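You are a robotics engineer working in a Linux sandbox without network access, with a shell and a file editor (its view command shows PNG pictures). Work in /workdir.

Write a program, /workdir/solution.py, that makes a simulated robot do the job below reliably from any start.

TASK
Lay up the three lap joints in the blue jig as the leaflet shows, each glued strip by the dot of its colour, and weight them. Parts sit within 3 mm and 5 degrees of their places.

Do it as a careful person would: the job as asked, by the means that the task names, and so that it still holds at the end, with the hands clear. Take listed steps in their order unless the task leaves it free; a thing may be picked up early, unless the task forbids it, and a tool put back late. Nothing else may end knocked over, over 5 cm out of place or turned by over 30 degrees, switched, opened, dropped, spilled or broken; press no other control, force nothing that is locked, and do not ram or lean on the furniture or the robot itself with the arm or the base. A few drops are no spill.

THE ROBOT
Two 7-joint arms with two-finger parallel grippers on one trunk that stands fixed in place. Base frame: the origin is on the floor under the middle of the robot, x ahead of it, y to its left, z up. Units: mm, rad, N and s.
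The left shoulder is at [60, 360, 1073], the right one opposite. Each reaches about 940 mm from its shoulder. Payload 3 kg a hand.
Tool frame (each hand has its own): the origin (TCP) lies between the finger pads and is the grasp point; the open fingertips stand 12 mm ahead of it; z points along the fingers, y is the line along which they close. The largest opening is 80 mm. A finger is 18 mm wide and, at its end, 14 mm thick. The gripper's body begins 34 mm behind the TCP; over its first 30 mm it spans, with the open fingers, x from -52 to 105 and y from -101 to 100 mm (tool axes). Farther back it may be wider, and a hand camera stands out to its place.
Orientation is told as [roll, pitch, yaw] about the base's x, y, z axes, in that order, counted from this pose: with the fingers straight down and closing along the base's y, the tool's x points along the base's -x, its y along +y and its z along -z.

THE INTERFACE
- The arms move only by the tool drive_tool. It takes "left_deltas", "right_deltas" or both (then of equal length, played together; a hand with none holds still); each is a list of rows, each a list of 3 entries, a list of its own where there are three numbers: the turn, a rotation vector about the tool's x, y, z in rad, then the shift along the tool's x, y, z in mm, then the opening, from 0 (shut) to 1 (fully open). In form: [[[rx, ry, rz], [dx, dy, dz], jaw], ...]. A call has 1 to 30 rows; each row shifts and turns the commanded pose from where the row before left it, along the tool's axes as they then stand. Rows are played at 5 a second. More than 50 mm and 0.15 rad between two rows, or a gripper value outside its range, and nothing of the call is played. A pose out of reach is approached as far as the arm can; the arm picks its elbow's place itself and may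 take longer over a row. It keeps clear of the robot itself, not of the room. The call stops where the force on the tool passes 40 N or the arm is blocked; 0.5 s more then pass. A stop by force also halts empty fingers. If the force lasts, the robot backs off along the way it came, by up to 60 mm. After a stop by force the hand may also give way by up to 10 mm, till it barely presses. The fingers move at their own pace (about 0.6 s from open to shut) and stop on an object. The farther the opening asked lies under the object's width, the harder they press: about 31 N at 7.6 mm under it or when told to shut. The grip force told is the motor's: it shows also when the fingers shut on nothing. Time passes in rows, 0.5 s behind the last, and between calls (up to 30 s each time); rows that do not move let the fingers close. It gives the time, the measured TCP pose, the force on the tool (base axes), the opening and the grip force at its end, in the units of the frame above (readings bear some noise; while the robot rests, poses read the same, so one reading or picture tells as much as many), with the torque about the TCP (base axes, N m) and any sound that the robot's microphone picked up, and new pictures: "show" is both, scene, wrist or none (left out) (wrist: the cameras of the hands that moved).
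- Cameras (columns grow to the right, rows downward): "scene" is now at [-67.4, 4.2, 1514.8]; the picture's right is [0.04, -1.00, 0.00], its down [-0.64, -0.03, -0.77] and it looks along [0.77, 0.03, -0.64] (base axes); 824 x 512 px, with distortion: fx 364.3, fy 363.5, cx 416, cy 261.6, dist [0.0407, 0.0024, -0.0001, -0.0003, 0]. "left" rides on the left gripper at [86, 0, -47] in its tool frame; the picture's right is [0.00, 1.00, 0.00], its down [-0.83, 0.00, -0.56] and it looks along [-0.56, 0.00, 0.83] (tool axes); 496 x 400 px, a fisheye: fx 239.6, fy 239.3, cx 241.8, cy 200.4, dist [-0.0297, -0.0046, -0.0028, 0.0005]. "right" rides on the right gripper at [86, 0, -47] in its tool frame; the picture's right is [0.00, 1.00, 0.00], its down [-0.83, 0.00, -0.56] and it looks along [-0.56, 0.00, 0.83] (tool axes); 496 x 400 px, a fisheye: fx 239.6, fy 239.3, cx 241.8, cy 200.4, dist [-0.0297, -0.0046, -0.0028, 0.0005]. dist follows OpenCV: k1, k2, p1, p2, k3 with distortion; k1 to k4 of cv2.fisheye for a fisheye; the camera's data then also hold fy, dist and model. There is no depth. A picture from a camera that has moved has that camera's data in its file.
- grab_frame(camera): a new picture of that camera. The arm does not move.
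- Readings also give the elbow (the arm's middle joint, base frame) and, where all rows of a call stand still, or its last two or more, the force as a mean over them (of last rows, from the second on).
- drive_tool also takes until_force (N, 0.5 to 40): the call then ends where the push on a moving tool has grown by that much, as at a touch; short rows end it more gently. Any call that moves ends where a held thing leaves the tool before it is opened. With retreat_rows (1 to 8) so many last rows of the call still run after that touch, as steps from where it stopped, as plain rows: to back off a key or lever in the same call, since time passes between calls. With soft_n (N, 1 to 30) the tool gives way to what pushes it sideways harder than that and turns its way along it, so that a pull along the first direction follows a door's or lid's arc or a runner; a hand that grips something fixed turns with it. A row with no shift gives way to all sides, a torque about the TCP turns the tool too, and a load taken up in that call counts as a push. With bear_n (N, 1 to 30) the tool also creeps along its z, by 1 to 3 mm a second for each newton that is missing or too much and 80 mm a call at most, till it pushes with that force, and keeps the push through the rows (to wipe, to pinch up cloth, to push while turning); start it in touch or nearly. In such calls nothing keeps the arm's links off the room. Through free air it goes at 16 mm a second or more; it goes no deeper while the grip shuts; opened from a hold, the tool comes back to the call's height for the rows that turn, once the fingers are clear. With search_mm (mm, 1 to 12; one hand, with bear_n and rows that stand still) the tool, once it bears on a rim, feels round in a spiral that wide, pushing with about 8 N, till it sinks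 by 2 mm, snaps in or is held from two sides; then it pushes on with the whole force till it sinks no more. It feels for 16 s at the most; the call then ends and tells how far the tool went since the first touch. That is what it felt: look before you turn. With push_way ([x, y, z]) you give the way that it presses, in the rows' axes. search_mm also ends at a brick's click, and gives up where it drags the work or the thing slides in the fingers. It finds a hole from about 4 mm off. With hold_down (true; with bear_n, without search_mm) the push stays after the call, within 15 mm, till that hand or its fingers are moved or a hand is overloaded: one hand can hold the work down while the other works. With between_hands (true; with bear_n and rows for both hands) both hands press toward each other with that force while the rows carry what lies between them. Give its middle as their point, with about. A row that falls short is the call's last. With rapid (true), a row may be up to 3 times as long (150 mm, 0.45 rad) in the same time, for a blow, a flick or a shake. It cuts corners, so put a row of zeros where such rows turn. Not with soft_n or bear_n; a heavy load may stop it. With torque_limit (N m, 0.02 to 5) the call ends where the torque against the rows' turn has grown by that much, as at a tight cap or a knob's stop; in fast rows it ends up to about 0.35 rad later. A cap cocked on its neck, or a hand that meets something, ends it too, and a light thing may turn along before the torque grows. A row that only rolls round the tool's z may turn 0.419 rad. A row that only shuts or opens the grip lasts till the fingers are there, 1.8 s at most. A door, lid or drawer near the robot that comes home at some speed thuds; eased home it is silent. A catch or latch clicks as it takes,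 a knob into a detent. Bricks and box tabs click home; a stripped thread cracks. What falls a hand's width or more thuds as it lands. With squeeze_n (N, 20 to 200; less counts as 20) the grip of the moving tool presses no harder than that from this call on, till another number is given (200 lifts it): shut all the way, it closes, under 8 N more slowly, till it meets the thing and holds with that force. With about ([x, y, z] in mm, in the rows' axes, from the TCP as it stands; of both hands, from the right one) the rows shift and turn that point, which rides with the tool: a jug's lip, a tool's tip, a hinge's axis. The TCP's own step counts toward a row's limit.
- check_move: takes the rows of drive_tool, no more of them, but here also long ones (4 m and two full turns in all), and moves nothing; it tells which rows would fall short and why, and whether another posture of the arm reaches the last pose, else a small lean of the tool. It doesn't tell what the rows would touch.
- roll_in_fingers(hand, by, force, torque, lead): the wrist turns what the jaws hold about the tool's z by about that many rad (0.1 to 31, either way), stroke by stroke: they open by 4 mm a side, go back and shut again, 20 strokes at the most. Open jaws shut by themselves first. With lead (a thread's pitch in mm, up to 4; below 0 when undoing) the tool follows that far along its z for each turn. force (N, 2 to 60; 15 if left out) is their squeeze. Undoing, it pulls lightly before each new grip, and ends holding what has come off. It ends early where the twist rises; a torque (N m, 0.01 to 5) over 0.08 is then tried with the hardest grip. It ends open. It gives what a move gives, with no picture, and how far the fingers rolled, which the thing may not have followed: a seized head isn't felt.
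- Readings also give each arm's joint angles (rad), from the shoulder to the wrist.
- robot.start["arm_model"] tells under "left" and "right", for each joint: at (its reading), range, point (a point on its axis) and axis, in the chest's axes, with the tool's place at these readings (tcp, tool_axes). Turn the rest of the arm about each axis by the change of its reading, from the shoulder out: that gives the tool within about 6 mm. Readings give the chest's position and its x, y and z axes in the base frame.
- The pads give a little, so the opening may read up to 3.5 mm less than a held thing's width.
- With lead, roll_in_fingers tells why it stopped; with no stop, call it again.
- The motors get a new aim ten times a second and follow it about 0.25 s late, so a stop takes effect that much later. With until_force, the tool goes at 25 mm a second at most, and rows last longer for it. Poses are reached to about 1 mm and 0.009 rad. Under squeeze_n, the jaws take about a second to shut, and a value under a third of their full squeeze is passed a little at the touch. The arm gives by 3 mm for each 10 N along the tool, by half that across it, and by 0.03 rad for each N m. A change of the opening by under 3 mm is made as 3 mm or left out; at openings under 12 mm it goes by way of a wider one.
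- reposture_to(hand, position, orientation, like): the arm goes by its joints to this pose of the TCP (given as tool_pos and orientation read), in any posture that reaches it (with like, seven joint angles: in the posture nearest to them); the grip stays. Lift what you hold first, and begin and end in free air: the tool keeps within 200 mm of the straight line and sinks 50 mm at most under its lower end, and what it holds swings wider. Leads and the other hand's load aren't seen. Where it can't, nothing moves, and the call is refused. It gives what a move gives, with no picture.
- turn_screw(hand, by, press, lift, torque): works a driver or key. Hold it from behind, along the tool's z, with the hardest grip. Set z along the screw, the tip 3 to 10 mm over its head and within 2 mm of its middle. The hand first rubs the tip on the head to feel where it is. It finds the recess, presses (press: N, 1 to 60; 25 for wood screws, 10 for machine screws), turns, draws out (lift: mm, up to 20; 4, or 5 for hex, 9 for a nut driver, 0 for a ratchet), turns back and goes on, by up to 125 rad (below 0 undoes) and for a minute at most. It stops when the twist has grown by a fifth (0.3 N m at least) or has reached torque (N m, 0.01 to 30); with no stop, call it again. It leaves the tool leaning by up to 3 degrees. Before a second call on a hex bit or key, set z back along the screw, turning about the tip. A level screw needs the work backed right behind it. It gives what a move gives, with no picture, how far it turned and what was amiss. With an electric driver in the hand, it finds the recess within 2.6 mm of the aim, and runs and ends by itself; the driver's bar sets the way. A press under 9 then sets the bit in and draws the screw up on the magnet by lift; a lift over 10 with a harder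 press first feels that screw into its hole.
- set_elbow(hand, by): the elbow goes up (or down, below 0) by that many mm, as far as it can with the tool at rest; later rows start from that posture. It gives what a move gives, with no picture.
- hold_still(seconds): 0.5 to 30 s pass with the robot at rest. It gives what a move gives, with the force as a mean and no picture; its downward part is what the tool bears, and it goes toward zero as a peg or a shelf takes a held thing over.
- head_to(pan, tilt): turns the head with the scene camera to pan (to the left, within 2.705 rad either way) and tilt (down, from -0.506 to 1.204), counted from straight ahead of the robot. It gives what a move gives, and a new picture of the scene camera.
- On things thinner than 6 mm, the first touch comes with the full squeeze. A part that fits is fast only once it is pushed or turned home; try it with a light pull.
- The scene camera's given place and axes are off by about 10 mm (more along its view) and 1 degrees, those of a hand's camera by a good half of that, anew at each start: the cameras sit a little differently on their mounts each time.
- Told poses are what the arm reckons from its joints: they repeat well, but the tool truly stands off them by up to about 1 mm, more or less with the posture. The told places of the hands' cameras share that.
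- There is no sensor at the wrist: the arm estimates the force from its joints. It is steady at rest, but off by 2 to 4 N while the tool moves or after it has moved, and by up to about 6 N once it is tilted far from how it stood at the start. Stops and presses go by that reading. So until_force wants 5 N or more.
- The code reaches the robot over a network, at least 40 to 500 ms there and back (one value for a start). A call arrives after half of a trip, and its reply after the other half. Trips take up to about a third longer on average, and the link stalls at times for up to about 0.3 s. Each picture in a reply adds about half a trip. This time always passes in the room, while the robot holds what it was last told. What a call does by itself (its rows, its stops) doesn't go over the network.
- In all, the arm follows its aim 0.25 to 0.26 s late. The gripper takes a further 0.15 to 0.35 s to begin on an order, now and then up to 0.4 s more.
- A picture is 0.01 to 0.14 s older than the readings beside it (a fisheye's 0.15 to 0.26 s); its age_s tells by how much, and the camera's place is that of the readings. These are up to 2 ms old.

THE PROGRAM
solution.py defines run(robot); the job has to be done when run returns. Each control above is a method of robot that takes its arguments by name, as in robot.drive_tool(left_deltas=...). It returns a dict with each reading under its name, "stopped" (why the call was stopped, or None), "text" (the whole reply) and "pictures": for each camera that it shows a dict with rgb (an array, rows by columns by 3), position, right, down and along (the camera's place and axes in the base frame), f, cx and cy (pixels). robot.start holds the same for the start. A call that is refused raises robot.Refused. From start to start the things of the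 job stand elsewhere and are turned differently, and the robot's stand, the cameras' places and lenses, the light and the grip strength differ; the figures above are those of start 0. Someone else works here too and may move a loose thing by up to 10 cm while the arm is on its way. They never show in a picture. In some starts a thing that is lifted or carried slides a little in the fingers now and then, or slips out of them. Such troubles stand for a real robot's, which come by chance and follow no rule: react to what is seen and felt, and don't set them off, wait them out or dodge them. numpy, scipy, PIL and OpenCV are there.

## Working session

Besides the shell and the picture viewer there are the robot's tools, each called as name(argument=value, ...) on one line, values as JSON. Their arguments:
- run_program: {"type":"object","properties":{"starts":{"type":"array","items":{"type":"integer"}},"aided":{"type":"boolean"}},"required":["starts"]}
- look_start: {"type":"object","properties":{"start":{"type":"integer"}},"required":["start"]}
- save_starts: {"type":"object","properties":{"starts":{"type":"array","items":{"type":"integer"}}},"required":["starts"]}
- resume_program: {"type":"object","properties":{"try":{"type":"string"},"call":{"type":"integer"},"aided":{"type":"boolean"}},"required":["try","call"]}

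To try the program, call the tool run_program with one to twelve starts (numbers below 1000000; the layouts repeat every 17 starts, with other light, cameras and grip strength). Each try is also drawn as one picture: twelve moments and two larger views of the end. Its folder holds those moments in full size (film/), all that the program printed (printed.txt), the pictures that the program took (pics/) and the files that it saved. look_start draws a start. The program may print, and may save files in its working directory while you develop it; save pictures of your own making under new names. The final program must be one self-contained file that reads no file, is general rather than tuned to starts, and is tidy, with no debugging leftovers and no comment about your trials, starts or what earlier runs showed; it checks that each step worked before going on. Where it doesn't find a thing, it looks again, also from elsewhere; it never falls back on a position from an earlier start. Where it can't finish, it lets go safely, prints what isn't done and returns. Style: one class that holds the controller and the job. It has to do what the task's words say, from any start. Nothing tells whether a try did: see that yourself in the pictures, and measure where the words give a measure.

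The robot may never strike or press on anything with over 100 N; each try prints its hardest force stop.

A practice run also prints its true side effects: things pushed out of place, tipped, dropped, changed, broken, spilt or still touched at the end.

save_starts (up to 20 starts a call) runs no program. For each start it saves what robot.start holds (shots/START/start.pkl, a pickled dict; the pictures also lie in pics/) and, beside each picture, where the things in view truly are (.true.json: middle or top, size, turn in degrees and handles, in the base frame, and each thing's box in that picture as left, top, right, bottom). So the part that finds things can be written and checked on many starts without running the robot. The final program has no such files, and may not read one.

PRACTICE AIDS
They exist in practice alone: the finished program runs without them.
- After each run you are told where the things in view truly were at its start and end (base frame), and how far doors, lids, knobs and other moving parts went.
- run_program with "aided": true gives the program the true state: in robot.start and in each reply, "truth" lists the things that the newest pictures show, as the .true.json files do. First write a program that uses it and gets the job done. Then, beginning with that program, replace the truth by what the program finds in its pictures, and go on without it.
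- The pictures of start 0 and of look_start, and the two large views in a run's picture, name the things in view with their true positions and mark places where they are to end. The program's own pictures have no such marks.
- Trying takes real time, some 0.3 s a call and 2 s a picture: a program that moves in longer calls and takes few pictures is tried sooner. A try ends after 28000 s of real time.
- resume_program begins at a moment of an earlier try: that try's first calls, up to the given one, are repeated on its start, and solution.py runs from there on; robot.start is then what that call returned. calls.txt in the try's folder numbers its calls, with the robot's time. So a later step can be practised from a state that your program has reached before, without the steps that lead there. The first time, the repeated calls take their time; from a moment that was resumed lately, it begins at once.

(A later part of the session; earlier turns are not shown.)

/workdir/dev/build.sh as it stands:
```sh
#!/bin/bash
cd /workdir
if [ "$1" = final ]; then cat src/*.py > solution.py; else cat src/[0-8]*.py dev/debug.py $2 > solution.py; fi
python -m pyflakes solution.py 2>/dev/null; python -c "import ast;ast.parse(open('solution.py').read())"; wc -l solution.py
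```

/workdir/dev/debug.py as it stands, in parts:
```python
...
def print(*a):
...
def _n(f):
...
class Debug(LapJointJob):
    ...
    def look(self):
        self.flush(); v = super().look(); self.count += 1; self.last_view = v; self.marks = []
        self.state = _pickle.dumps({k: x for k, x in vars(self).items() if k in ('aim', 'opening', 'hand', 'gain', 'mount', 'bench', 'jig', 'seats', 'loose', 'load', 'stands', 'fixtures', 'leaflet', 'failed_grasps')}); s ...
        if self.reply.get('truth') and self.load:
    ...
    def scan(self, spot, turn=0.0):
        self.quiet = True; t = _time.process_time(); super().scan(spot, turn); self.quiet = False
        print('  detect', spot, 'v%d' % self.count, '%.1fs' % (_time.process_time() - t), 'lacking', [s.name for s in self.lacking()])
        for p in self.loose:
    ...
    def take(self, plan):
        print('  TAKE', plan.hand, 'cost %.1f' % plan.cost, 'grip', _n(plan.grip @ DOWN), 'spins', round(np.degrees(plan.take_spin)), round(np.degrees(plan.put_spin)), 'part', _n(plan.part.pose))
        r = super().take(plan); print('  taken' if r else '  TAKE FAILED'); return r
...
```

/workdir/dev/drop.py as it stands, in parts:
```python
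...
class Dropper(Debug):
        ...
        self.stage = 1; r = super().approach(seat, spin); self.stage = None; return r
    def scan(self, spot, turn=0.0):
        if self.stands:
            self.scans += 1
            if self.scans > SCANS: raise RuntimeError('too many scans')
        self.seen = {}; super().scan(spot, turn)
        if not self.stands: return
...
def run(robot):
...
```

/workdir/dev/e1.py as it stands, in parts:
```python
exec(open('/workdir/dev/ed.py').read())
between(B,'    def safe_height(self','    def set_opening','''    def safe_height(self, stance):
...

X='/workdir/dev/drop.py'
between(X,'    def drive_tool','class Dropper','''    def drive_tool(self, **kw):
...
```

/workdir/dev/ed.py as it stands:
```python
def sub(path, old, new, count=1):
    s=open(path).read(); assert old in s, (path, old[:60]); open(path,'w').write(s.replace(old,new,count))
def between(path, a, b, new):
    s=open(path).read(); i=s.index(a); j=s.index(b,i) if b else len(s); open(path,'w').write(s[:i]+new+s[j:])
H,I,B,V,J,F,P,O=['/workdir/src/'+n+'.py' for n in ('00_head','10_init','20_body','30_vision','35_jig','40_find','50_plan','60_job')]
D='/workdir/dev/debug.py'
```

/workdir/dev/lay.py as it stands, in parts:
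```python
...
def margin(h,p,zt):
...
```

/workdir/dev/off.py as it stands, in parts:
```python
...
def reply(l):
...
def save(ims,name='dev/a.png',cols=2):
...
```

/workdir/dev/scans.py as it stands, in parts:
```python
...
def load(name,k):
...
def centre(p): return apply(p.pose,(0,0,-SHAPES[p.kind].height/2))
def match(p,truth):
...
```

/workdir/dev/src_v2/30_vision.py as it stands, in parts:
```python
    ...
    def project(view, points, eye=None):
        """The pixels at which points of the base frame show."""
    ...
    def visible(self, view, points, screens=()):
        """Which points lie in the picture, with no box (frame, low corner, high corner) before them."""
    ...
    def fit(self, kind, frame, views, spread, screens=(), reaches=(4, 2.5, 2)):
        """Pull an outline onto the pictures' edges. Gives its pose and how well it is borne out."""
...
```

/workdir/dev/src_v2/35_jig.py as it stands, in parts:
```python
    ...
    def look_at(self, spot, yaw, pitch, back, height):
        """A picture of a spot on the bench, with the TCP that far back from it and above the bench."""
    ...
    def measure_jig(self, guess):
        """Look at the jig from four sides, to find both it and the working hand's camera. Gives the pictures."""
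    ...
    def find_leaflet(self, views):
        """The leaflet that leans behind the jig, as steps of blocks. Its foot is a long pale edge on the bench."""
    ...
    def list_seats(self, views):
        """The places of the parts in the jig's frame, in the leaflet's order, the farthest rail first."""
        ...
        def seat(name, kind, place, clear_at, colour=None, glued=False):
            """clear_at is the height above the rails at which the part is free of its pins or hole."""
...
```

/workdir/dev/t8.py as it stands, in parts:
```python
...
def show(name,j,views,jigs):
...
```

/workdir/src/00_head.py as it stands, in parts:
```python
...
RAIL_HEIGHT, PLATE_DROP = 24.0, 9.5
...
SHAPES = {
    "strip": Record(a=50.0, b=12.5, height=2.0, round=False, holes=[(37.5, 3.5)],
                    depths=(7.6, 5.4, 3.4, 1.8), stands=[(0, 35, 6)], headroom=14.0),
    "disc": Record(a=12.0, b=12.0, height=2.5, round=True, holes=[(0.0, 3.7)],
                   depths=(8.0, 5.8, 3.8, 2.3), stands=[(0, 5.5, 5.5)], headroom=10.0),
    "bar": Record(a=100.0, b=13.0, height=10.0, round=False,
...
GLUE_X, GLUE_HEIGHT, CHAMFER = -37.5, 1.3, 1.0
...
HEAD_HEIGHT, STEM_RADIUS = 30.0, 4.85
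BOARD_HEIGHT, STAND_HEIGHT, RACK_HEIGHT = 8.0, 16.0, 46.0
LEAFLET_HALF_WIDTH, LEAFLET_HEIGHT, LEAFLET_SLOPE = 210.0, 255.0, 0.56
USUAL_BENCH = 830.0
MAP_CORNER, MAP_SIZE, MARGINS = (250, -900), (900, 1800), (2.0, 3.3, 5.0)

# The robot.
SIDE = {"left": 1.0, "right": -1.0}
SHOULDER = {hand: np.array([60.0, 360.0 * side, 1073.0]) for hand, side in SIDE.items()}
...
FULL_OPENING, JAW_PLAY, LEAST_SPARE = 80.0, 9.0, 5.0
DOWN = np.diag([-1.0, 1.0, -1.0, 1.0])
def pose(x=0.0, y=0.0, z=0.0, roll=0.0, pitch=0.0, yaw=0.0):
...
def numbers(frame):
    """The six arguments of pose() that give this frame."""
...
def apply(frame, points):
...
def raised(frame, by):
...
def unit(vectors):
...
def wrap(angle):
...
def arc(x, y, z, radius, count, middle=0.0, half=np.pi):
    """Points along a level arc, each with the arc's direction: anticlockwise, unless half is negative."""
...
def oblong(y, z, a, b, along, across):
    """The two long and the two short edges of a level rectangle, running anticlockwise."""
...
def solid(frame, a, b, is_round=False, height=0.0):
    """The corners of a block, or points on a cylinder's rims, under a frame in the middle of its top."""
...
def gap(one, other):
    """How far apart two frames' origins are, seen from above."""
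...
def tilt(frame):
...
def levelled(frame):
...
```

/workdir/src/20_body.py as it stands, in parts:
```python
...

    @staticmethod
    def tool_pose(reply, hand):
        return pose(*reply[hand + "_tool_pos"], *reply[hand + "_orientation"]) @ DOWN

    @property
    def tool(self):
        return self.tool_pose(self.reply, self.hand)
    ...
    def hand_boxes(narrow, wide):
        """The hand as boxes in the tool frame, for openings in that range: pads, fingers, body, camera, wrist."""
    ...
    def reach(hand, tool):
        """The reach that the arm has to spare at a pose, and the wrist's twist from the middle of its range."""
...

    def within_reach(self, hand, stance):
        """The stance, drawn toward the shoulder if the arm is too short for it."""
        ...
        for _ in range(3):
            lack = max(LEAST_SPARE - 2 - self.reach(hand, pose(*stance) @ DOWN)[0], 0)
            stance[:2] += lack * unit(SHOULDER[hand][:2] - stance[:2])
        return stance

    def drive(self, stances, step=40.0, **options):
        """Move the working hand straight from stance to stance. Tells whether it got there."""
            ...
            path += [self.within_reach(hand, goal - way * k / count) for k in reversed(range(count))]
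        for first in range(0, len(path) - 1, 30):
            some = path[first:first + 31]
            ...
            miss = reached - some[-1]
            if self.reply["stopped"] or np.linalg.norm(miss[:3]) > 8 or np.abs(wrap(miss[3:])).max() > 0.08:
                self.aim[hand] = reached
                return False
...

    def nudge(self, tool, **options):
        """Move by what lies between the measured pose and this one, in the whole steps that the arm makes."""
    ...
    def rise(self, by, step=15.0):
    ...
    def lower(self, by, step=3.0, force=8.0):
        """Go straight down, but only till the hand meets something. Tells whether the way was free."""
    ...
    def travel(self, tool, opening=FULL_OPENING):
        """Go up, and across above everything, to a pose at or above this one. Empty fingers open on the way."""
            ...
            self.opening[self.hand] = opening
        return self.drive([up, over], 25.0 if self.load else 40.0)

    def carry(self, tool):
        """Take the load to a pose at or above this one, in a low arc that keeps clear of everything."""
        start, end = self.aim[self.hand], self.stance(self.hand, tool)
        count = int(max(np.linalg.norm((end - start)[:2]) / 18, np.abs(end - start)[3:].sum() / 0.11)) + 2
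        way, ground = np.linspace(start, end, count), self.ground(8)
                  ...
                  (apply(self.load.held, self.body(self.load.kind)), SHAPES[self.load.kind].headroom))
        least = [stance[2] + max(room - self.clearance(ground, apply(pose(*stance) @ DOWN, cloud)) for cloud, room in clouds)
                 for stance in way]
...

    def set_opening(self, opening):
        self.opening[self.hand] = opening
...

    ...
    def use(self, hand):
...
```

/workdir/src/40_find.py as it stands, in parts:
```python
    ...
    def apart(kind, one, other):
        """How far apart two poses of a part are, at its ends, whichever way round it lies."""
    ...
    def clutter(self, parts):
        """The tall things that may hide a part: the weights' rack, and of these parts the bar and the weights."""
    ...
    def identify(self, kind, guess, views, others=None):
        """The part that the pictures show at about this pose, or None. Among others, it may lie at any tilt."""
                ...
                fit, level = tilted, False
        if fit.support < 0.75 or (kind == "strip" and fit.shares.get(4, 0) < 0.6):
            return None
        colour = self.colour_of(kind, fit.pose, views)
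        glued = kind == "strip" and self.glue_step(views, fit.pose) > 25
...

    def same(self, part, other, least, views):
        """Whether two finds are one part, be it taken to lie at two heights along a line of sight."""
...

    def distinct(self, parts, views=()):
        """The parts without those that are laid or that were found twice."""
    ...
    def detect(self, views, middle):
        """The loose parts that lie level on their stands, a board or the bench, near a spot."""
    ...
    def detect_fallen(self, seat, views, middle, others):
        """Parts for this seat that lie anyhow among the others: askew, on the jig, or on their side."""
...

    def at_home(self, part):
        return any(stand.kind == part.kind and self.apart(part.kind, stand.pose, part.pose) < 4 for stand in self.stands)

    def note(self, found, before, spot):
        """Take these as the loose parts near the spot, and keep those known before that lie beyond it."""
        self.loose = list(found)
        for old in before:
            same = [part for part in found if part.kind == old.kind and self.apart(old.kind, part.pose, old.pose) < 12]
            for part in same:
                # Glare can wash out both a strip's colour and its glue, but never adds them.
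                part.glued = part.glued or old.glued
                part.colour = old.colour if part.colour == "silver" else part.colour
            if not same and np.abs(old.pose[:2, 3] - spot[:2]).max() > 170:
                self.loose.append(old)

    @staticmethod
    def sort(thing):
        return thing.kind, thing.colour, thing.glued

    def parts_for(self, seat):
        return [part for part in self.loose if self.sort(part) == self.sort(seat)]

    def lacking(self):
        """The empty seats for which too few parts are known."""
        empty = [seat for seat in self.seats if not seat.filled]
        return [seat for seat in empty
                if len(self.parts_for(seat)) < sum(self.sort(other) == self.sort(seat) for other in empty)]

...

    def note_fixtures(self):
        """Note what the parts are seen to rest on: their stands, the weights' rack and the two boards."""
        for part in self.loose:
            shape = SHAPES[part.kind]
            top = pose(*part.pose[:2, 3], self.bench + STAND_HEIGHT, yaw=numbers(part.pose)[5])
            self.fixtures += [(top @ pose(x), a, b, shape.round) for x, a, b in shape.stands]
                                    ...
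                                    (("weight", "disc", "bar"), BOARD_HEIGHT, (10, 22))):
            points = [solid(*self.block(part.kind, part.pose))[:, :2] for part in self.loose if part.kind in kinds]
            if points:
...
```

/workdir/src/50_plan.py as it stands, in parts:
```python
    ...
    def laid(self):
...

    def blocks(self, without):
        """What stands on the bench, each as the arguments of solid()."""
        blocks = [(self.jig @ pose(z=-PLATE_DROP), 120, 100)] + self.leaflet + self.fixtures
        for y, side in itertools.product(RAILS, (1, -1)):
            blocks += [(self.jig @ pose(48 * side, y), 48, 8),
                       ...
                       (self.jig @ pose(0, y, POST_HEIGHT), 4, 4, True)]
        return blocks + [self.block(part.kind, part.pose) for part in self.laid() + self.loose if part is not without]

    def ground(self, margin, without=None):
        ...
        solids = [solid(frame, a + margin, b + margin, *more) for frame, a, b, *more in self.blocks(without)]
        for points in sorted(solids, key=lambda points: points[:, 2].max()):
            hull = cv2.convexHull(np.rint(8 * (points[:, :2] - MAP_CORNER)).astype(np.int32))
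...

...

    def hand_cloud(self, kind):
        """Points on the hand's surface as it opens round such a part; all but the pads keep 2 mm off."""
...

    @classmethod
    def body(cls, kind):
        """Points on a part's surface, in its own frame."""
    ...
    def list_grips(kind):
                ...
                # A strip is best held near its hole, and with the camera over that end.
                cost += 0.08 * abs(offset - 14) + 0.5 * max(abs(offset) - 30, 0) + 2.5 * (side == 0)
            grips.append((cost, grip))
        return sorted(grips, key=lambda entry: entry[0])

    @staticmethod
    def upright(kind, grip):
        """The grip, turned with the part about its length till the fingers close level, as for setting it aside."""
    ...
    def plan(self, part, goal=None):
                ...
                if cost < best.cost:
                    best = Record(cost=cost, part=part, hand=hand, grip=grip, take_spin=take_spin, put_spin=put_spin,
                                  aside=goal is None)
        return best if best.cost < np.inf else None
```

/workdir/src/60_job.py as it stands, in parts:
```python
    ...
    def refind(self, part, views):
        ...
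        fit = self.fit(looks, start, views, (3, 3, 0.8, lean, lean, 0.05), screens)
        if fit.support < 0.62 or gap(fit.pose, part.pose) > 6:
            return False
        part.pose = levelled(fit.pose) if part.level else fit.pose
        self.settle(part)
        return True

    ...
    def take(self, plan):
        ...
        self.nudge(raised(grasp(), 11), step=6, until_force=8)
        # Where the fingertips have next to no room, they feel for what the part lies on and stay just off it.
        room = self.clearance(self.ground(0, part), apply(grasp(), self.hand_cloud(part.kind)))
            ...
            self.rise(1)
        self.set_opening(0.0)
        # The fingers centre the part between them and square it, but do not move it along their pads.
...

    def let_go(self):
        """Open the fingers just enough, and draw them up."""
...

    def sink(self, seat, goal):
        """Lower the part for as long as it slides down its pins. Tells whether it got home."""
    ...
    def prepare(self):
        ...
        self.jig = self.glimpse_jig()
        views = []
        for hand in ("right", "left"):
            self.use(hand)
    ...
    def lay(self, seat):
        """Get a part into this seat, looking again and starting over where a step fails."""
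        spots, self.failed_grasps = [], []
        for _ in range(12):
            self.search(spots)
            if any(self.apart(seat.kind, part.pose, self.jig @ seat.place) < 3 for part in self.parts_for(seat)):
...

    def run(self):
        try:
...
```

```bash
cd /workdir; python dev/drops.py 016 -a | cut -c1-520
```

```text
## 016_start0
   glued green: drop SCAN v17 <glued green jig(-171,54) z839 t173 seen 0.94> SCAN v20 SCAN v23 GAVEUP scans
   glued orange: drop SCAN v28 <glued orange jig(-339,-37) z847 t0 seen 0.98> take(c10 o-6 z6.6 r0 p-0) lies 1.0
   glued silver: drop SCAN v39 <glued silver jig(-183,48) z841 t0 seen 0.96> <glued green jig(-172,54) z838 t180 UNSEEN> false4 take(c12 o-42 z6.6 r0 p-0) set aside slid v42 SCAN v45 false3 take(c2 o14 z4.4 r0 p-0) lies 1.0
   disc orange: drop SCAN v63 <disc jig(140,4) z831 t0 seen 1.00> false2 take(c5 o-1 z5.4 r0 p-10) lies 1.0
   disc silver: drop SCAN v74 <disc jig(99,-33) z851 t30 seen 0.88> take(c15 o-2 z8.1 r0 p-15) lies 1.2
   plain green: drop take(c46 o-28 z11.0 r5 p15) set aside SCAN v88 <plain orange jig(-228,19) z847 t0 UNSEEN> <plain green jig(-146,-9) z843 t4 seen 0.89> take(c7 o13 z5.1 r0 p-5) lies 1.9
   plain orange: drop SCAN v99 <plain orange jig(-207,17) z847 t0 seen 1.00> take(c40 o-3 z11.6 r0 p-10) lies 0.9
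   plain silver: drop SCAN v110 <plain silver jig(-343,73) z847 t0 seen 0.95> false4 take(c9 o14 z4.4 r0 p-0) lies 0.8
   guide bar: drop SCAN v122 <bar jig(283,-51) z851 t0 seen 0.88> false4 take(c2 o0 z-2.7 r-3 p-0) lies 0.6
   weight green: drop SCAN v133 false4 take(c3 o-1 z-12.6 r0 p-10) lies 1.9
   weight orange: drop SCAN v147 <weight jig(63,-25) z864 t90 seen 0.84> false3 take(c0 o0 z-14.0 r0 p-0) lies 1.3
   weight silver: GAVEUP noplan
## 016_start1
   glued green: drop SCAN v25 <glued green jig(-238,18) z849 t0 seen 0.97> false3 SCAN v28 false3 SCAN v31 false1 GAVEUP scans
   glued silver: drop take(c17 o46 z4.4 r0 p-0) lies 1.0
   disc green: drop SCAN v55 <plain silver jig(-380,63) z839 t0 UNSEEN> <disc jig(234,42) z839 t0 seen 0.96> false2 take(c3 o0 z4.0 r0 p-0) lies 0.6
   disc orange: drop SCAN v66 false3 take(c7 o-1 z5.4 r0 p-10) lies 0.7
   disc silver: GAVEUP noplan
   plain green: GAVEUP noplan
   plain orange: GAVEUP noplan
   plain silver: GAVEUP noplan
   weight green: drop SCAN v83 <weight jig(74,37) z868 t108 seen 0.77> false1 take(c1 o-0 z-13.3 r0 p-5) lies 2.9
   weight orange: drop SCAN v98 <weight jig(150,65) z863 t0 seen 0.77> <weight jig(-1,50) z887 t0 UNSEEN> false1 take(c0 o0 z-14.0 r0 p-0) lies 1.4
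   weight silver: GAVEUP noplan
## 016_start6
   glued green: drop SCAN v17 <glued green jig(-136,38) z853 t4 seen 1.00> false1 take(c41 o-25 z10.9 r0 p5) set aside take(c9 o7 z7.3 r-3 p-10) TAKEFAIL SCAN v24 take(c3 o18 z4.4 r0 p-0) lies 1.4
   glued orange: drop SCAN v36 <glued orange jig(-280,-34) z839 t0 seen 0.99> false2 take(c10 o11 z7.3 r0 p-5) TAKEFAIL SCAN v41 take(c38 o15 z10.9 r0 p5) drop SCAN v46 false1 take(c18 o11 z7.3 r0 p-5) TAKEFAIL GAVEUP scans
   glued silver: drop SCAN v53 <glued silver jig(-185,21) z847 t0 seen 0.99> <glued orange jig(-276,-37) z839 t0 seen 0.99> false3 take(c22 o-1 z5.8 r7 p-5) lies 1.3
   disc green: GAVEUP noplan
   disc orange: drop take(c34 o0 z9.7 r0 p-0) lies 0.5
   disc silver: drop SCAN v72 <glued orange jig(-276,-35) z839 t0 seen 0.99> <disc jig(272,-42) z839 t0 seen 0.95> <disc jig(338,-23) z839 t0 seen 1.00> false2 take(c33 o0 z9.7 r0 p-0) lies 0.2
   plain green: GAVEUP noplan
   plain orange: GAVEUP noplan
   plain silver: drop take(c35 o17 z6.6 r-12 p5) TAKEFAIL SCAN v84 <plain silver jig(-316,81) z843 t20 UNSEEN> false2 GAVEUP noplan
   guide bar: drop SCAN v89 <bar jig(141,-34) z851 t6 seen 0.90> false2 take(c2 o0 z4.4 r0 p-0) slid v92 lies 0.8
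   weight green: drop SCAN v101 <weight jig(195,-59) z845 t90 seen 0.78> false1 take(c0 o0 z-14.0 r0 p-0) lies 1.6
   weight orange: drop SCAN v113 <weight jig(93,147) z845 t90 UNSEEN> false1 SCAN v116 <weight jig(93,147) z845 t90 UNSEEN> false1 SCAN v119 false3 take(c3 o-0 z-13.3 r0 p-5) TAKEFAIL GAVEUP scans
   weight silver: TAKEFAIL SCAN v124 false3 take(c15 o-2 z-11.1 r0 p-30) TAKEFAIL SCAN v128 <weight jig(93,147) z845 t90 UNSEEN> false3 take(c29 o-2 z-11.7 r0 p-55) drop SCAN v133 <weight jig(93,147) z845 t90 UNSEEN> <weight jig(193,-53) z845 t90 seen 0.82> false2 take(c29 o-2 z-11.7 r0 p-55) sunk False 31.8 31.8 sunk False 31.7 31.7 lies 1.1
{'strip': '8/17', 'disc': '6/8', 'bar': '2/2', 'weight': '6/9'}
```

```bash
cd /workdir; cp -r src dev/src_v3; ls -la /tmp/*.pkl; cat dev/off.py; python - <<'E'
import pickle
rows=pickle.load(open('/tmp/rows.pkl','rb'))
for kind in ('weight',):
    T=[r for r in rows if r[0]==kind and r[1]]; F=[r for r in rows if r[0]==kind and not r[1]]
    for r in T: print('T',r[2])
    for r in sorted([r for r in F if r[3]<0.15],key=lambda r:-r[4])[:12]: print('F',r[2])
E
```

```text
-rw-r--r-- 1 agent agent 192758 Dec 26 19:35 /tmp/cands.pkl
-rw-r--r-- 1 agent agent  27466 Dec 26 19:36 /tmp/rows.pkl
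import sys,pickle,time,glob; sys.path.insert(0,'/workdir/dev')
exec(''.join(open(f).read() for f in sorted(glob.glob('/workdir/src/[0-8]*.py'))))
from lay import layout
np.set_printoptions(precision=2,suppress=True,linewidth=170)
def job():
    return LapJointJob(Record(start=pickle.load(open('/workdir/shots/0/start.pkl','rb'))))
def reply(l):
    h=l['hand']; r={'pictures':{h:l['pic']}}
    if h!='scene': r.update({h+'_tool_pos':l['pos'],h+'_orientation':l['ori'],h+'_width':l['w']})
    return r
def draw(j,v,items,scale=2):
    im=cv2.resize(np.clip(v.image,0,255).astype(np.uint8),None,fx=scale,fy=scale,interpolation=cv2.INTER_CUBIC)
    for it in items:
        kind,fr=it[:2]; scr=it[2] if len(it)>2 else ()
        f=j.edges(v,kind,fr,2,scr)
        at=j.project(v,apply(fr,f.own))
        for p,g in zip(at,f.good&(np.abs(f.offset)<1.3)):
            cv2.circle(im,(int((p[0]+.5)*scale),int((p[1]+.5)*scale)),1,(0,255,0) if g else (255,0,255),-1)
    return im
def save(ims,name='dev/a.png',cols=2):
    while len(ims)%cols: ims=ims+[np.zeros_like(ims[0])]
    cv2.imwrite(name,np.vstack([np.hstack(ims[i:i+cols]) for i in range(0,len(ims),cols)])[...,::-1])
def loadv(run,k):
    d=pickle.load(open(f'/workdir/runs/{run}/v{k:03d}.pkl','rb')); j=job(); vars(j).update(pickle.loads(d['state']))
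    v=Record(**d['view']); v.slopes={}; j.truth=d.get('truth'); v.image=np.asarray(v.lens['rgb'],np.float32)*d['gain'][v.camera]
    return j,v,d['marks']
def N(f):
    v=numbers(f); return '[%.2f %.2f %.2f | %.1f %.1f %.1f]'%(*v[:3],*np.degrees(v[3:]))
T 16_0 v133 weight None sup 0.95 minrun 0.9 sunk 0.51 views [nan nan nan] flat [nan nan nan] same [nan nan nan] gz [0.8 0.5 0.7] tilt 4 z 907 T0
T 16_0 v147 weight None sup 0.84 minrun 0.5 sunk 0.00 views [0.8 0.9 0.8] flat [0.  0.  0.1] same [1.  0.9 0.6] gz [-0.3 -0.5 -0.7] tilt 87 z 865 T90
T 16_1 v83 weight None sup 0.78 minrun 0.6 sunk 0.00 views [0.7 0.8 0.9] flat [0.  1.  0.6] same [1.  1.  0.8] gz [-0.2 -0.1 -0.6] tilt 106 z 858 T108
T 16_1 v98 weight None sup 0.82 minrun 0.7 sunk 0.00 views [0.9 0.7 0.8] flat [0.8 0.9 0.6] same [0.9 1.  0.8] gz [-0.4 -0.2 -0.7] tilt 107 z 858 T108
T 16_1 v98 weight None sup 0.77 minrun 0.7 sunk 0.00 views [0.9 0.8 0.9] flat [0.7 0.8 0.6] same [0.9 0.8 0.8] gz [0.8 0.5 0.8] tilt 1 z 897 T0
T 16_6 v101 weight None sup 0.78 minrun 0.6 sunk 0.00 views [0.7 0.8 0.9] flat [0.  1.  0.2] same [1.  1.  0.9] gz [ 0.  -0.1 -0.5] tilt 89 z 844 T90
T 16_6 v113 weight None sup 0.82 minrun 0.2 sunk 0.00 views [0.9 0.9 0.6] flat [0.8 0.8 0.5] same [0.9 0.9 1. ] gz [ 0.4  0.4 -0.1] tilt 90 z 844 T90
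T 16_6 v116 weight None sup 0.82 minrun 0.6 sunk 0.00 views [0.9 0.8 0.8] flat [0.  0.7 0.1] same [1.  0.9 0.7] gz [-0.3 -0.4 -0.7] tilt 87 z 845 T90
T 16_6 v119 weight None sup 0.91 minrun 0.7 sunk 0.00 views [0.9 1.  0.9] flat [0.  0.4 0.9] same [0.8 0.6 1. ] gz [0.5 0.8 0.3] tilt 90 z 844 T90
T 16_6 v119 weight None sup 0.87 minrun 0.7 sunk 0.00 views [0.8 0.9 0.9] flat [1. 1. 1.] same [1. 1. 1.] gz [ 0.3  0.3 -0.1] tilt 89 z 845 T90
T 16_6 v128 weight None sup 0.85 minrun 0.7 sunk 0.00 views [0.8 0.9 0.9] flat [1.  0.9 0. ] same [1.  1.  0.9] gz [-0.2 -0.4 -0.6] tilt 90 z 842 T90
T 16_6 v133 weight None sup 0.82 minrun 0.6 sunk 0.00 views [0.6 0.9 1. ] flat [1.  1.  0.9] same [1. 1. 1.] gz [ 0.1  0.  -0.3] tilt 90 z 843 T90
F 16_6 v124 weight None sup 0.85 minrun 0.6 sunk 0.02 views [0.8 nan 0.7] flat [nan nan  1.] same [nan nan  1.] gz [0.9 0.8 1. ] tilt 65 z 858
F 16_6 v119 weight None sup 0.76 minrun 0.0 sunk 0.00 views [0.5 0.5 0.6] flat [0.1 0.2 0.1] same [0.8 0.9 0.8] gz [ 0.1 -0.2  0. ] tilt 26 z 917
```

```bash
cd /workdir; cat > dev/t20.py <<'E'
from scans import *
import off
R=pickle.load(open('/tmp/cands.pkl','rb'))
W=[]
for (name,k,spot,lay),found,others in R:
    if 'weight' not in lay: continue
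    j,views,truth=load(name,k)
    for p in j.distinct(found,views):
        t=match(p,truth)
        if p.kind=='weight' and t is not None and t.tilt>45: W.append((j,views,p,others))
for r in (4.0,4.3,4.6,4.85,5.2,5.5):
    off.__dict__['STEM_RADIUS']=r; globals()['STEM_RADIUS']=r
    S=[]
    for j,views,p,others in W:
        f=j.fit('bare weight',p.pose,views,np.array([2,2,2,.06,.1,0]),j.clutter(others),(3,2,2))
        S.append([f.shares.get(i,np.nan) for i in range(7)]+[f.support])
    print(r,np.nanmean(S,0))
j,views,p,others=W[0]
ims=[]
for j,views,p,others in W[::2][:4]:
    for v in views:
        c=j.project(v,centre(p)); x,y=np.rint(c).astype(int); im=np.pad(np.clip(v.image,0,255).astype(np.uint8),((60,60),(60,60),(0,0)))[max(y+10,0):y+110,max(x+10,0):x+110]
        ims.append(cv2.resize(im,(330,330),interpolation=cv2.INTER_CUBIC))
save(ims,cols=3)
E
cd /workdir; python dev/t20.py
```

```text
4.0 [0.91 0.82 0.8  0.88 0.61 0.8  0.81 0.8 ]
4.3 [0.9  0.85 0.82 0.88 0.72 0.77 0.79 0.82]
4.6 [0.89 0.85 0.8  0.89 0.72 0.81 0.85 0.83]
4.85 [0.9  0.84 0.81 0.88 0.7  0.79 0.86 0.83]
5.2 [0.9  0.85 0.79 0.9  0.71 0.77 0.86 0.82]
5.5 [0.89 0.84 0.78 0.91 0.7  0.75 0.86 0.82]
```

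View /workdir/dev/a.png

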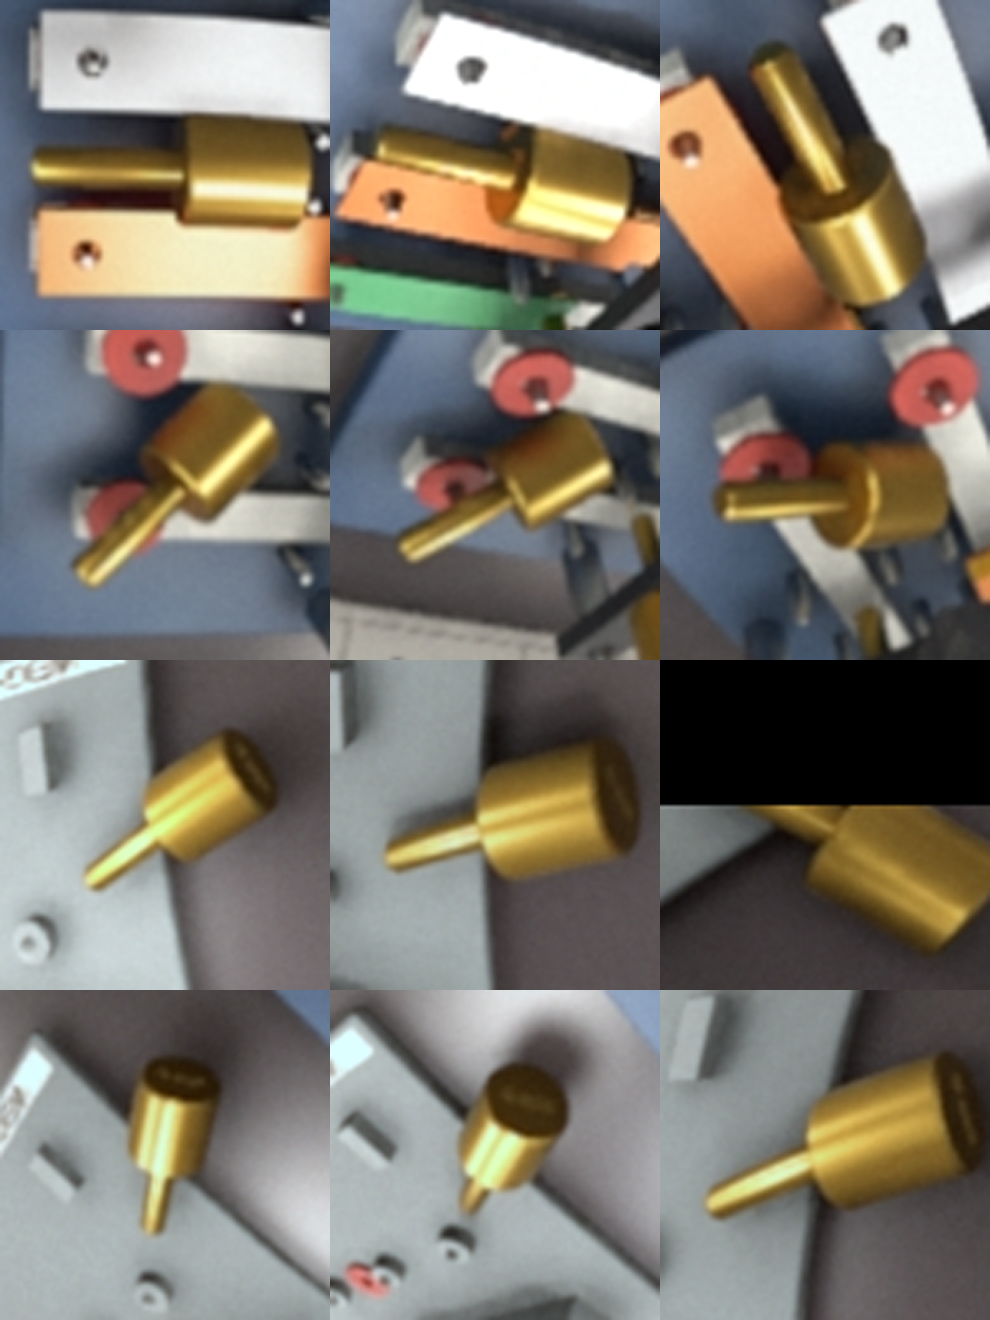

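```bash
cd /workdir; cat > dev/e2.py <<'E'
exec(open('/workdir/dev/ed.py').read())
# ---- paths
between(B,'    def drive(self','        for first in range(0, len(path) - 1, 30):','''    def path(self, stances, step):
        """Stances about a step apart that lead through these, as straight as the arm's reach allows."""
        for longest in (step, 1.2 * step + 2):
            path = [self.aim[self.hand]]
            for goal in stances:
                goal = self.within_reach(goal)
                way = goal - path[-1]
                count = int(max(np.linalg.norm(way[:3]) / longest, np.abs(way[3:]).sum() / 0.13)) + 1
                path += [self.within_reach(goal - way * k / count) for k in reversed(range(count))]
            stances = path[1:]
        return np.array(path)

    def drive(self, stances, step=38.0, **options):
        """Move the working hand from stance to stance. Tells whether it got there."""
        hand, path = self.hand, self.path(stances, step)
''')
sub(B,'''    def within_reach(self, hand, stance):''','''    def within_reach(self, stance):''')
sub(B,'''self.reach(hand, pose(*stance) @ DOWN)[0], 0)
            stance[:2] += lack * unit(SHOULDER[hand][:2] - stance[:2])''','''self.reach(self.hand, pose(*stance) @ DOWN)[0], 0)
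            stance[:2] += lack * unit(SHOULDER[self.hand][:2] - stance[:2])''')
sub(B,'25.0 if self.load else 40.0','25.0 if self.load else 38.0')
between(B,'        start, end = self.aim[self.hand], self.stance(self.hand, tool)\n','    def set_opening','''        kind, way, ground = self.load.kind, self.path([self.stance(self.hand, tool)], 18), self.ground(8)
        clouds = (self.hand_cloud(kind), 6), (apply(self.load.held, self.body(kind)), SHAPES[kind].headroom)
        least = way[:, 2] + [max(room - self.gaps(ground, apply(pose(*stance) @ DOWN, cloud)).min()
                                 for cloud, room in clouds) for stance in way]
        least[[0, -1]] = np.maximum(least, way[:, 2])[[0, -1]]
        least = maximum_filter(least, 3)
        way[:, 2] = np.minimum(np.maximum.accumulate(least), np.maximum.accumulate(least[::-1])[::-1])
        return self.rise(way[0, 2] - self.aim[self.hand][2], step=6) and self.drive(way[1:], 25.0)

''')
sub(B,'''            if self.reply["stopped"] or np.linalg.norm(miss[:3]) > 8 or np.abs(wrap(miss[3:])).max() > 0.08:
''','''            astray = np.linalg.norm(miss[:3]) > 8 or np.abs(wrap(miss[3:])).max() > 0.08
            if self.reply["stopped"] or astray or "bear_n" in options:
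''')
sub(B,'max(room - self.gaps(ground, apply(pose(*stance) @ DOWN, cloud)).min()','max(room - self.clearance(ground, apply(pose(*stance) @ DOWN, cloud))')
# ---- maps
between(P,'    def blocks(self, without):','        for y, side in itertools.product','''    def footing(self):
        """The jig with what is laid in it, and the leaflet, each piece as the arguments of solid()."""
        blocks = [(self.jig @ pose(z=-PLATE_DROP), 120, 100)] + self.leaflet
''')
between(P,'        return blocks + [self.block(part.kind, part.pose) for part in self.laid() + self.loose','        for points in sorted(solids','''        return blocks + [self.block(part.kind, part.pose) for part in self.laid()]

    def ground(self, margin, without=None):
        """The heights of all that is on the bench, but for one part."""
        parts = [self.block(part.kind, part.pose) for part in self.loose if part is not without]
        return self.height_map(self.footing() + self.fixtures + parts, margin)

    def height_map(self, blocks, margin):
        """A map of heights, a cell to the millimetre, with each block widened by the margin."""
        heights = np.full(MAP_SIZE[::-1], self.bench, np.float32)
        solids = [solid(frame, a + margin, b + margin, *more) for frame, a, b, *more in blocks]
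''')
between(P,'    def hand_cloud(self, kind):','    @classmethod\n    def body','''    def hand_cloud(self, kind=None):
        """Points on the hand's surface as it opens round such a part, or shut; all but the pads keep 2 mm off."""
        openings = (2 * SHAPES[kind].b, 2 * SHAPES[kind].b + JAW_PLAY) if kind else (0, 0)
        return np.vstack([self.surface(low - 2 * (number > 1), high + 2 * (number > 1), max(4, -high[2] / 6))
                          for number, (low, high) in enumerate(self.hand_boxes(*openings))])

    @staticmethod
    def gaps(heights, points):
        """How far each point lies above a map of heights."""
        i, j = np.clip(np.rint(points[:, :2] - MAP_CORNER).astype(int), 0, np.array(MAP_SIZE) - 1).T
        return points[:, 2] - heights[j, i]

    def clearance(self, heights, points):
        return self.gaps(heights, points).min()

''')
sub(P,'''                cost += 0.08 * abs(offset - 14) + 0.5 * max(abs(offset) - 30, 0) + 2.5 * (side == 0)
''','''                cost += 0.08 * abs(offset - 14) + 0.5 * max(abs(offset) - 30, 0) + 2.5 * (side == 0)
                cost += 12 * (offset - 9 < GLUE_X)
            if depth < shape.height + 2 < 10:
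                # At the very tips, only pads that lie square get a hold.
                cost += 0.8 * (abs(pitch) + abs(roll))
''')
sub(P,'''                    best = Record(cost=cost, part=part, hand=hand, grip=grip, take_spin=take_spin, put_spin=put_spin,
                                  aside=goal is None)
        return best if best.cost < np.inf else None
''','''                    best = Record(way="aside" if goal is None else "lay", cost=cost, part=part, hand=hand, grip=grip,
                                  take_spin=take_spin, put_spin=put_spin)
        return best if best.cost < np.inf else None

    def roomy_shifts(self, part):
        """The straight shifts that would give a part more room round it, the best first."""
        shape, ground, body = SHAPES[part.kind], self.ground(-1, part), apply(part.pose, self.body(part.kind))
        middle = self.middle(part.kind, part.pose)
        rim = np.vstack(oblong(0, 0, shape.a, shape.b, 24, 6))[:, :3] if not shape.round else arc(0, 0, 0, shape.a, 36)[:, :3]
        rim = apply(levelled(part.pose), rim) - part.pose[:3, 3] + middle
        rim[:, 2] = body[:, 2].min() + 2
        halo = np.vstack([rim + (x, y, 0) for x, y in arc(0, 0, 0, 24, 8)[:, :2]])

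        def sunk(shift):
            return np.mean(self.gaps(ground, body + shift) < -2)

        def room(shift):
            return np.mean(self.gaps(ground, halo + shift) > 0) - 0.002 * np.linalg.norm(shift)

        shifts, front = [], min(middle[0], self.jig[0, 3] - 100)
        for way in apply(pose(yaw=numbers(part.pose)[5] + np.pi / 24), arc(0, 0, 0, 1, 24)[:, :3]):
            shifts += itertools.takewhile(lambda shift: sunk(shift) <= sunk(0) + 0.01 and middle[0] + shift[0] >= front,
                                          np.outer(np.arange(6, 91, 6), way))
        return sorted((shift for shift in shifts if room(shift) > room(np.zeros(3))), key=room, reverse=True)

    def plan_drag(self, part):
        """A way to drag a hemmed-in part into the open, under the shut fingertips; or None."""
        shape, cloud, grounds = SHAPES[part.kind], self.hand_cloud(), [self.ground(1, part)]
        spots = apply(part.pose, [(x * shape.a, y * shape.b, 0) for y in (0, 0.45, -0.45) for x in (0, 0.4, -0.4)])
        if part.kind == "weight":
            spots = [self.middle(part.kind, part.pose) + (0, 0, shape.a)]
        tools = [pose(*spot + (0, 0, 12), yaw=numbers(part.pose)[5] + turn) @ DOWN
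                 for spot in spots for turn in np.arange(12) * np.pi / 6]
        presses = [(self.pose_cost(hand, tool, cloud, grounds) + number // 12 * 3 + (hand != self.hand), hand, tool)
                   for number, tool in enumerate(tools) for hand in SIDE]
        presses = sorted((press for press in presses if press[0] < np.inf), key=lambda press: press[0])
        for shift, (cost, hand, tool) in itertools.product(self.roomy_shifts(part), presses):
            if all(self.pose_cost(hand, pose(*shift * share) @ tool, cloud, grounds) < np.inf
                   for share in (1, 0.5, 0.25, 0.75)):
                return Record(way="drag", cost=cost, part=part, hand=hand, press=tool, shift=shift)
        return None
''')
sub(P,'''    def footing(self):''','''    @staticmethod
    def middle(kind, frame):
        """The middle of a part, or of a weight's head."""
        return apply(frame, (0, 0, -min(SHAPES[kind].height, HEAD_HEIGHT) / 2))

    def footing(self):''')
# ---- finding
sub(F,'''        if fit.support < 0.75 or (kind == "strip" and fit.shares.get(4, 0) < 0.6):
            return None
''','''        needed = {"strip": {0: 0.5, 1: 0.5, 4: 0.6}, "bar": {0: 0.4, 1: 0.4}}.get(kind, {})
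        if fit.support < SEEN or any(fit.shares.get(run, 0) < least for run, least in needed.items()):
            return None
''')
sub(F,'''    def same(self, part, other, least, views):''','''    def plausible(self, part, views):
        """Whether a part could lie so: seen on its face, and not sunk into the bench, the jig or the leaflet."""
        body = self.body(part.kind)
        gaps = self.gaps(self.height_map(self.footing(), -1.5), apply(part.pose, body[body[:, 2] >= -HEAD_HEIGHT]))
        faces = sum(unit(view.eye[:3, 3] - part.pose[:3, 3]) @ part.pose[:3, 2] > 0.25
                    and self.visible(view, part.pose[None, :3, 3])[0] for view in views)
        return np.mean(gaps < -3) < 0.15 and (faces > 1 or part.kind == "weight")

    def same(self, part, other, least, views):''')
between(F,'    def scan(self','    def at_home','''    def scan(self, spot, turn=0.0, seat=None):
        """Look at a part of the bench from above and aslant; with a seat, for a part of it that may have fallen."""
        distance = {hand: np.linalg.norm(spot[:2] - SHOULDER[hand][:2]) for hand in SIDE}
        if distance[self.hand] > 790:
            self.use(min(SIDE, key=distance.get))
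        views = [self.look_at(spot, turn, 0.1, 20, 170), self.look_at(spot, turn + 0.3, -0.3, 90, 150)]
        if seat:
            views.append(self.look_at(spot, turn - SIDE[self.hand], 0, 10, 130))
        self.survey(views, spot, seat)

    def survey(self, views, spot, seat):
        """Note the parts that these pictures of a spot show."""
        before, found = self.loose, self.detect(views, spot)
        if seat:
            # What is not plainly on its stand may lie at a tilt.
            home = [part for part in found if self.at_home(part)]
            others = home + self.laid()
            strays = [self.identify(part.kind, part.pose, views, others) for part in found if not self.at_home(part)]
            found = home + [part for part in strays if part and self.plausible(part, views)]
            self.note(self.distinct(found, views), before, spot)
            if self.lacking(seat, SURE):
                found += [part for part in self.detect_fallen(seat, views, spot, others) if self.plausible(part, views)]
        self.note(self.distinct(found, views), before, spot)

''')
between(F,'    def note(self','    @staticmethod\n    def sort','''    def note(self, found, before, spot):
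        """Join the parts found near a spot to those known before, and leave out what is likely a mistake."""
        parts = list(found)
        for old in before:
            same = [part for part in found if part.kind == old.kind and self.apart(old.kind, part.pose, old.pose) < 12]
            for part in same:
                # Glare can wash out both a strip's colour and its glue, but never adds them.
                part.glued = part.glued or old.glued
                part.colour = old.colour if part.colour == "silver" else part.colour
            if not same:
                in_view = np.abs(old.pose[:2, 3] - spot[:2]).max() < 170
                parts.append(Record(**{**vars(old), "support": old.support - 0.12 * in_view}))
        self.loose = []
        for part in sorted(parts, key=self.trust, reverse=True):
            part.glued &= not any(seat.filled and self.sort(seat) == self.sort(part) for seat in self.seats)
            if self.trust(part) >= SURE or (part.support > 0.6 and (not self.seats or self.lacking(part, 0))):
                self.loose.append(part)

    def trust(self, part):
        """How likely a part is to be where it was seen: more so on its stand, less so where it was missed before."""
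        missed = sum(self.apart(part.kind, part.pose, frame) < 8 for frame in self.missed)
        return part.support + 0.1 * self.at_home(part) - 0.08 * missed

''')
between(F,'    def lacking(self):','    def note_fixtures','''    def lacking(self, thing, least=0.72):
        """Whether fewer parts of a sort are known with that much trust than there are empty seats for them."""
        return (sum(self.trust(part) >= least for part in self.parts_for(thing))
                < sum(self.sort(seat) == self.sort(thing) and not seat.filled for seat in self.seats))

    def rounds(self, *likely):
        """Where to scan for a lost part, and turned how: at the likely spots, then all over the bench."""
        rows = (0, 0.4, (290, -290, 0)), (-30, -0.3, (450, 150, -150, -450)), (-130, 0.0, (-300, 0, 300))
        return ([(spot, turn) for turn in (0.0, -0.7) for spot in likely]
                + [(self.jig[:2, 3] + (x, y), turn) for x, turn, row in rows for y in row])

''')
sub(F,'''        for part in self.loose:
            shape = SHAPES[part.kind]
            top = pose''','''        parts = [part for part in self.loose if part.pose[2, 3] - SHAPES[part.kind].height > self.bench + BOARD_HEIGHT + 4
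                 or part.kind == "weight"]
        for part in parts:
            shape = SHAPES[part.kind]
            top = pose''')
sub(F,'[:, :2] for part in self.loose if part.kind in kinds]','[:, :2] for part in parts if part.kind in kinds]')
sub(H,'USUAL_BENCH = 830.0\n','USUAL_BENCH = 830.0\nSEEN, SURE = 0.75, 0.93\n')
sub(I,'        self.failed_grasps = []\n','        self.failed_grasps = []\n        self.missed = []\n')
# ---- job
sub(O,'''        if fit.support < 0.62 or gap(fit.pose, part.pose) > 6:
            return False
''','''        if fit.support < 0.62 or gap(fit.pose, part.pose) > 6:
            self.missed.append(part.pose)
            self.loose = [other for other in self.loose if other is not part]
            return False
''')
between(O,'        # Where the fingertips have next to no room','        self.set_opening(0.0)','''        # For a shallow grip, the fingertips feel for what the part lies on.
        shallow = apply(plan.grip, [(9, 0, 12), (-9, 0, 12)])[:, 2].min() > -4.5
        if not self.nudge(raised(grasp(), -4 * shallow), step=2, until_force=7) and self.tool[2, 3] - grasp()[2, 3] > 2.5:
            return False
''')
sub(O,'''    def let_go(self):''','''    def drag(self, plan):
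        """Press the shut fingertips on a part and draw it along. Gives the place where it should then lie."""
        self.use(plan.hand)
        if self.travel(raised(plan.press, 40), 0.0) and self.nudge(raised(plan.press, 14), step=8, until_force=8):
            self.lower(22, step=2, force=6)
            self.drive([self.aim[self.hand] + [*plan.shift, 0, 0, 0]], 4, bear_n=6)
        self.rise(30, step=8)
        self.loose = [other for other in self.loose if other is not plan.part]
        return plan.part.pose[:2, 3] + plan.shift[:2]

    def let_go(self):''')
between(O,'        views = []\n        for hand in ("right", "left"):','    def run(self):','''        views = {}
        for hand in ("right", "left"):
            self.use(hand)
            views[hand] = self.measure_jig(self.jig)
            self.scan(self.jig[:2, 3] + (0, 290 * SIDE[hand]))
        self.leaflet = self.find_leaflet(views["right"] + views["left"])
        self.seats = self.list_seats(views["left"])
        if not self.seats:
            raise RuntimeError("the colours of the jig's dots could not be read")
        for spot, turn in self.rounds():
            if any(self.lacking(seat) for seat in self.seats):
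                self.scan(spot, turn)
        self.note_fixtures()

    def choose(self, seat):
        """What to do next for a seat. Stray parts come first; they may need a better grip or more room."""
        goal, parts = self.jig @ seat.place, self.parts_for(seat)
        for part in parts:
            if not self.at_home(part):
                plans = filter(None, (self.plan(part, goal), self.plan(part)))
                plan = min(plans, key=lambda plan: plan.cost + 12 * (plan.way == "aside"), default=None)
                plan = plan or self.plan_drag(part)
                if plan:
                    return plan
        plans = [self.plan(part, goal) for part in parts if self.at_home(part)]
        if not any(plans):
            raise RuntimeError(f"no part for the {seat.name} is in sight and in reach")
        return min(filter(None, plans), key=lambda plan: plan.cost)

    def attempt(self, seat, plan):
        """Carry out a plan. Unless that fills the seat, gives the places where its part is likely to be."""
        start = plan.part.pose[:2, 3]
        if plan.way == "drag":
            return [self.drag(plan)]
        if not self.take(plan):
            self.failed_grasps.append(self.fingertips(plan.part.pose @ pose(yaw=plan.take_spin) @ plan.grip))
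            self.loose = [other for other in self.loose if other is not plan.part]
            return [start]
        if plan.way == "lay" and self.put(seat, plan.put_spin):
            return [] if self.inspect(seat, plan.put_spin) else [self.jig[:2, 3]]
        if self.holding():
            return [self.set_aside(), start]
        # The loss is felt some way after it happened.
        self.load = None
        return [0.7 * self.tool[:2, 3] + 0.3 * start, start]

    def lay(self, seat):
        """Get a part into this seat, looking again and starting over where a step fails."""
        rounds, self.failed_grasps, self.missed = self.rounds(), [], []
        for _ in range(14):
            while rounds and self.lacking(seat):
                self.scan(*rounds.pop(0), seat)
            seated = any(self.apart(seat.kind, part.pose, self.jig @ seat.place) < 3 for part in self.parts_for(seat))
            if not (seated and self.inspect(seat, 0)):
                rounds = self.rounds(*self.attempt(seat, self.choose(seat)))
            if seat.filled:
                self.loose = self.distinct(self.loose)
                return
        raise RuntimeError(f"the {seat.name} could not be laid")

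''')
sub(O,'''            self.missed.append(part.pose)
            self.loose = [other for other in self.loose if other is not part]
''','''            self.missed.append(part.pose)
''')
# ---- debug
sub(D,"'failed_grasps')","'failed_grasps', 'missed')")
sub(D,"def drive(self, stances, step=40.0","def drive(self, stances, step=38.0")
sub(D,"def scan(self, spot, turn=0.0):\n        self.quiet = True; t = _time.process_time(); super().scan(spot, turn)","def scan(self, spot, turn=0.0, seat=None):\n        self.quiet = True; t = _time.process_time(); super().scan(spot, turn, seat)")
sub(D,"[s.name for s in self.lacking()]","[s.name for s in self.seats if self.lacking(s)]")
sub(D,"    def sink(self","""    def drag(self, plan):
        print('  DRAG', plan.shift.round(), plan.hand, _n(plan.press @ DOWN), 'part', _n(plan.part.pose)); return super().drag(plan)
    def sink(self""")
sub(D,"print('  TAKE', plan.hand,","print('  TAKE', plan.hand if plan.way == 'lay' else plan.hand + 'aside',")
X='/workdir/dev/drop.py'
sub(X,"def scan(self, spot, turn=0.0):","def scan(self, spot, turn=0.0, seat=None):")
sub(X,"super().scan(spot, turn)","super().scan(spot, turn, seat)")
E
python dev/e2.py && dev/build.sh
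```

```text
1538 solution.py
```

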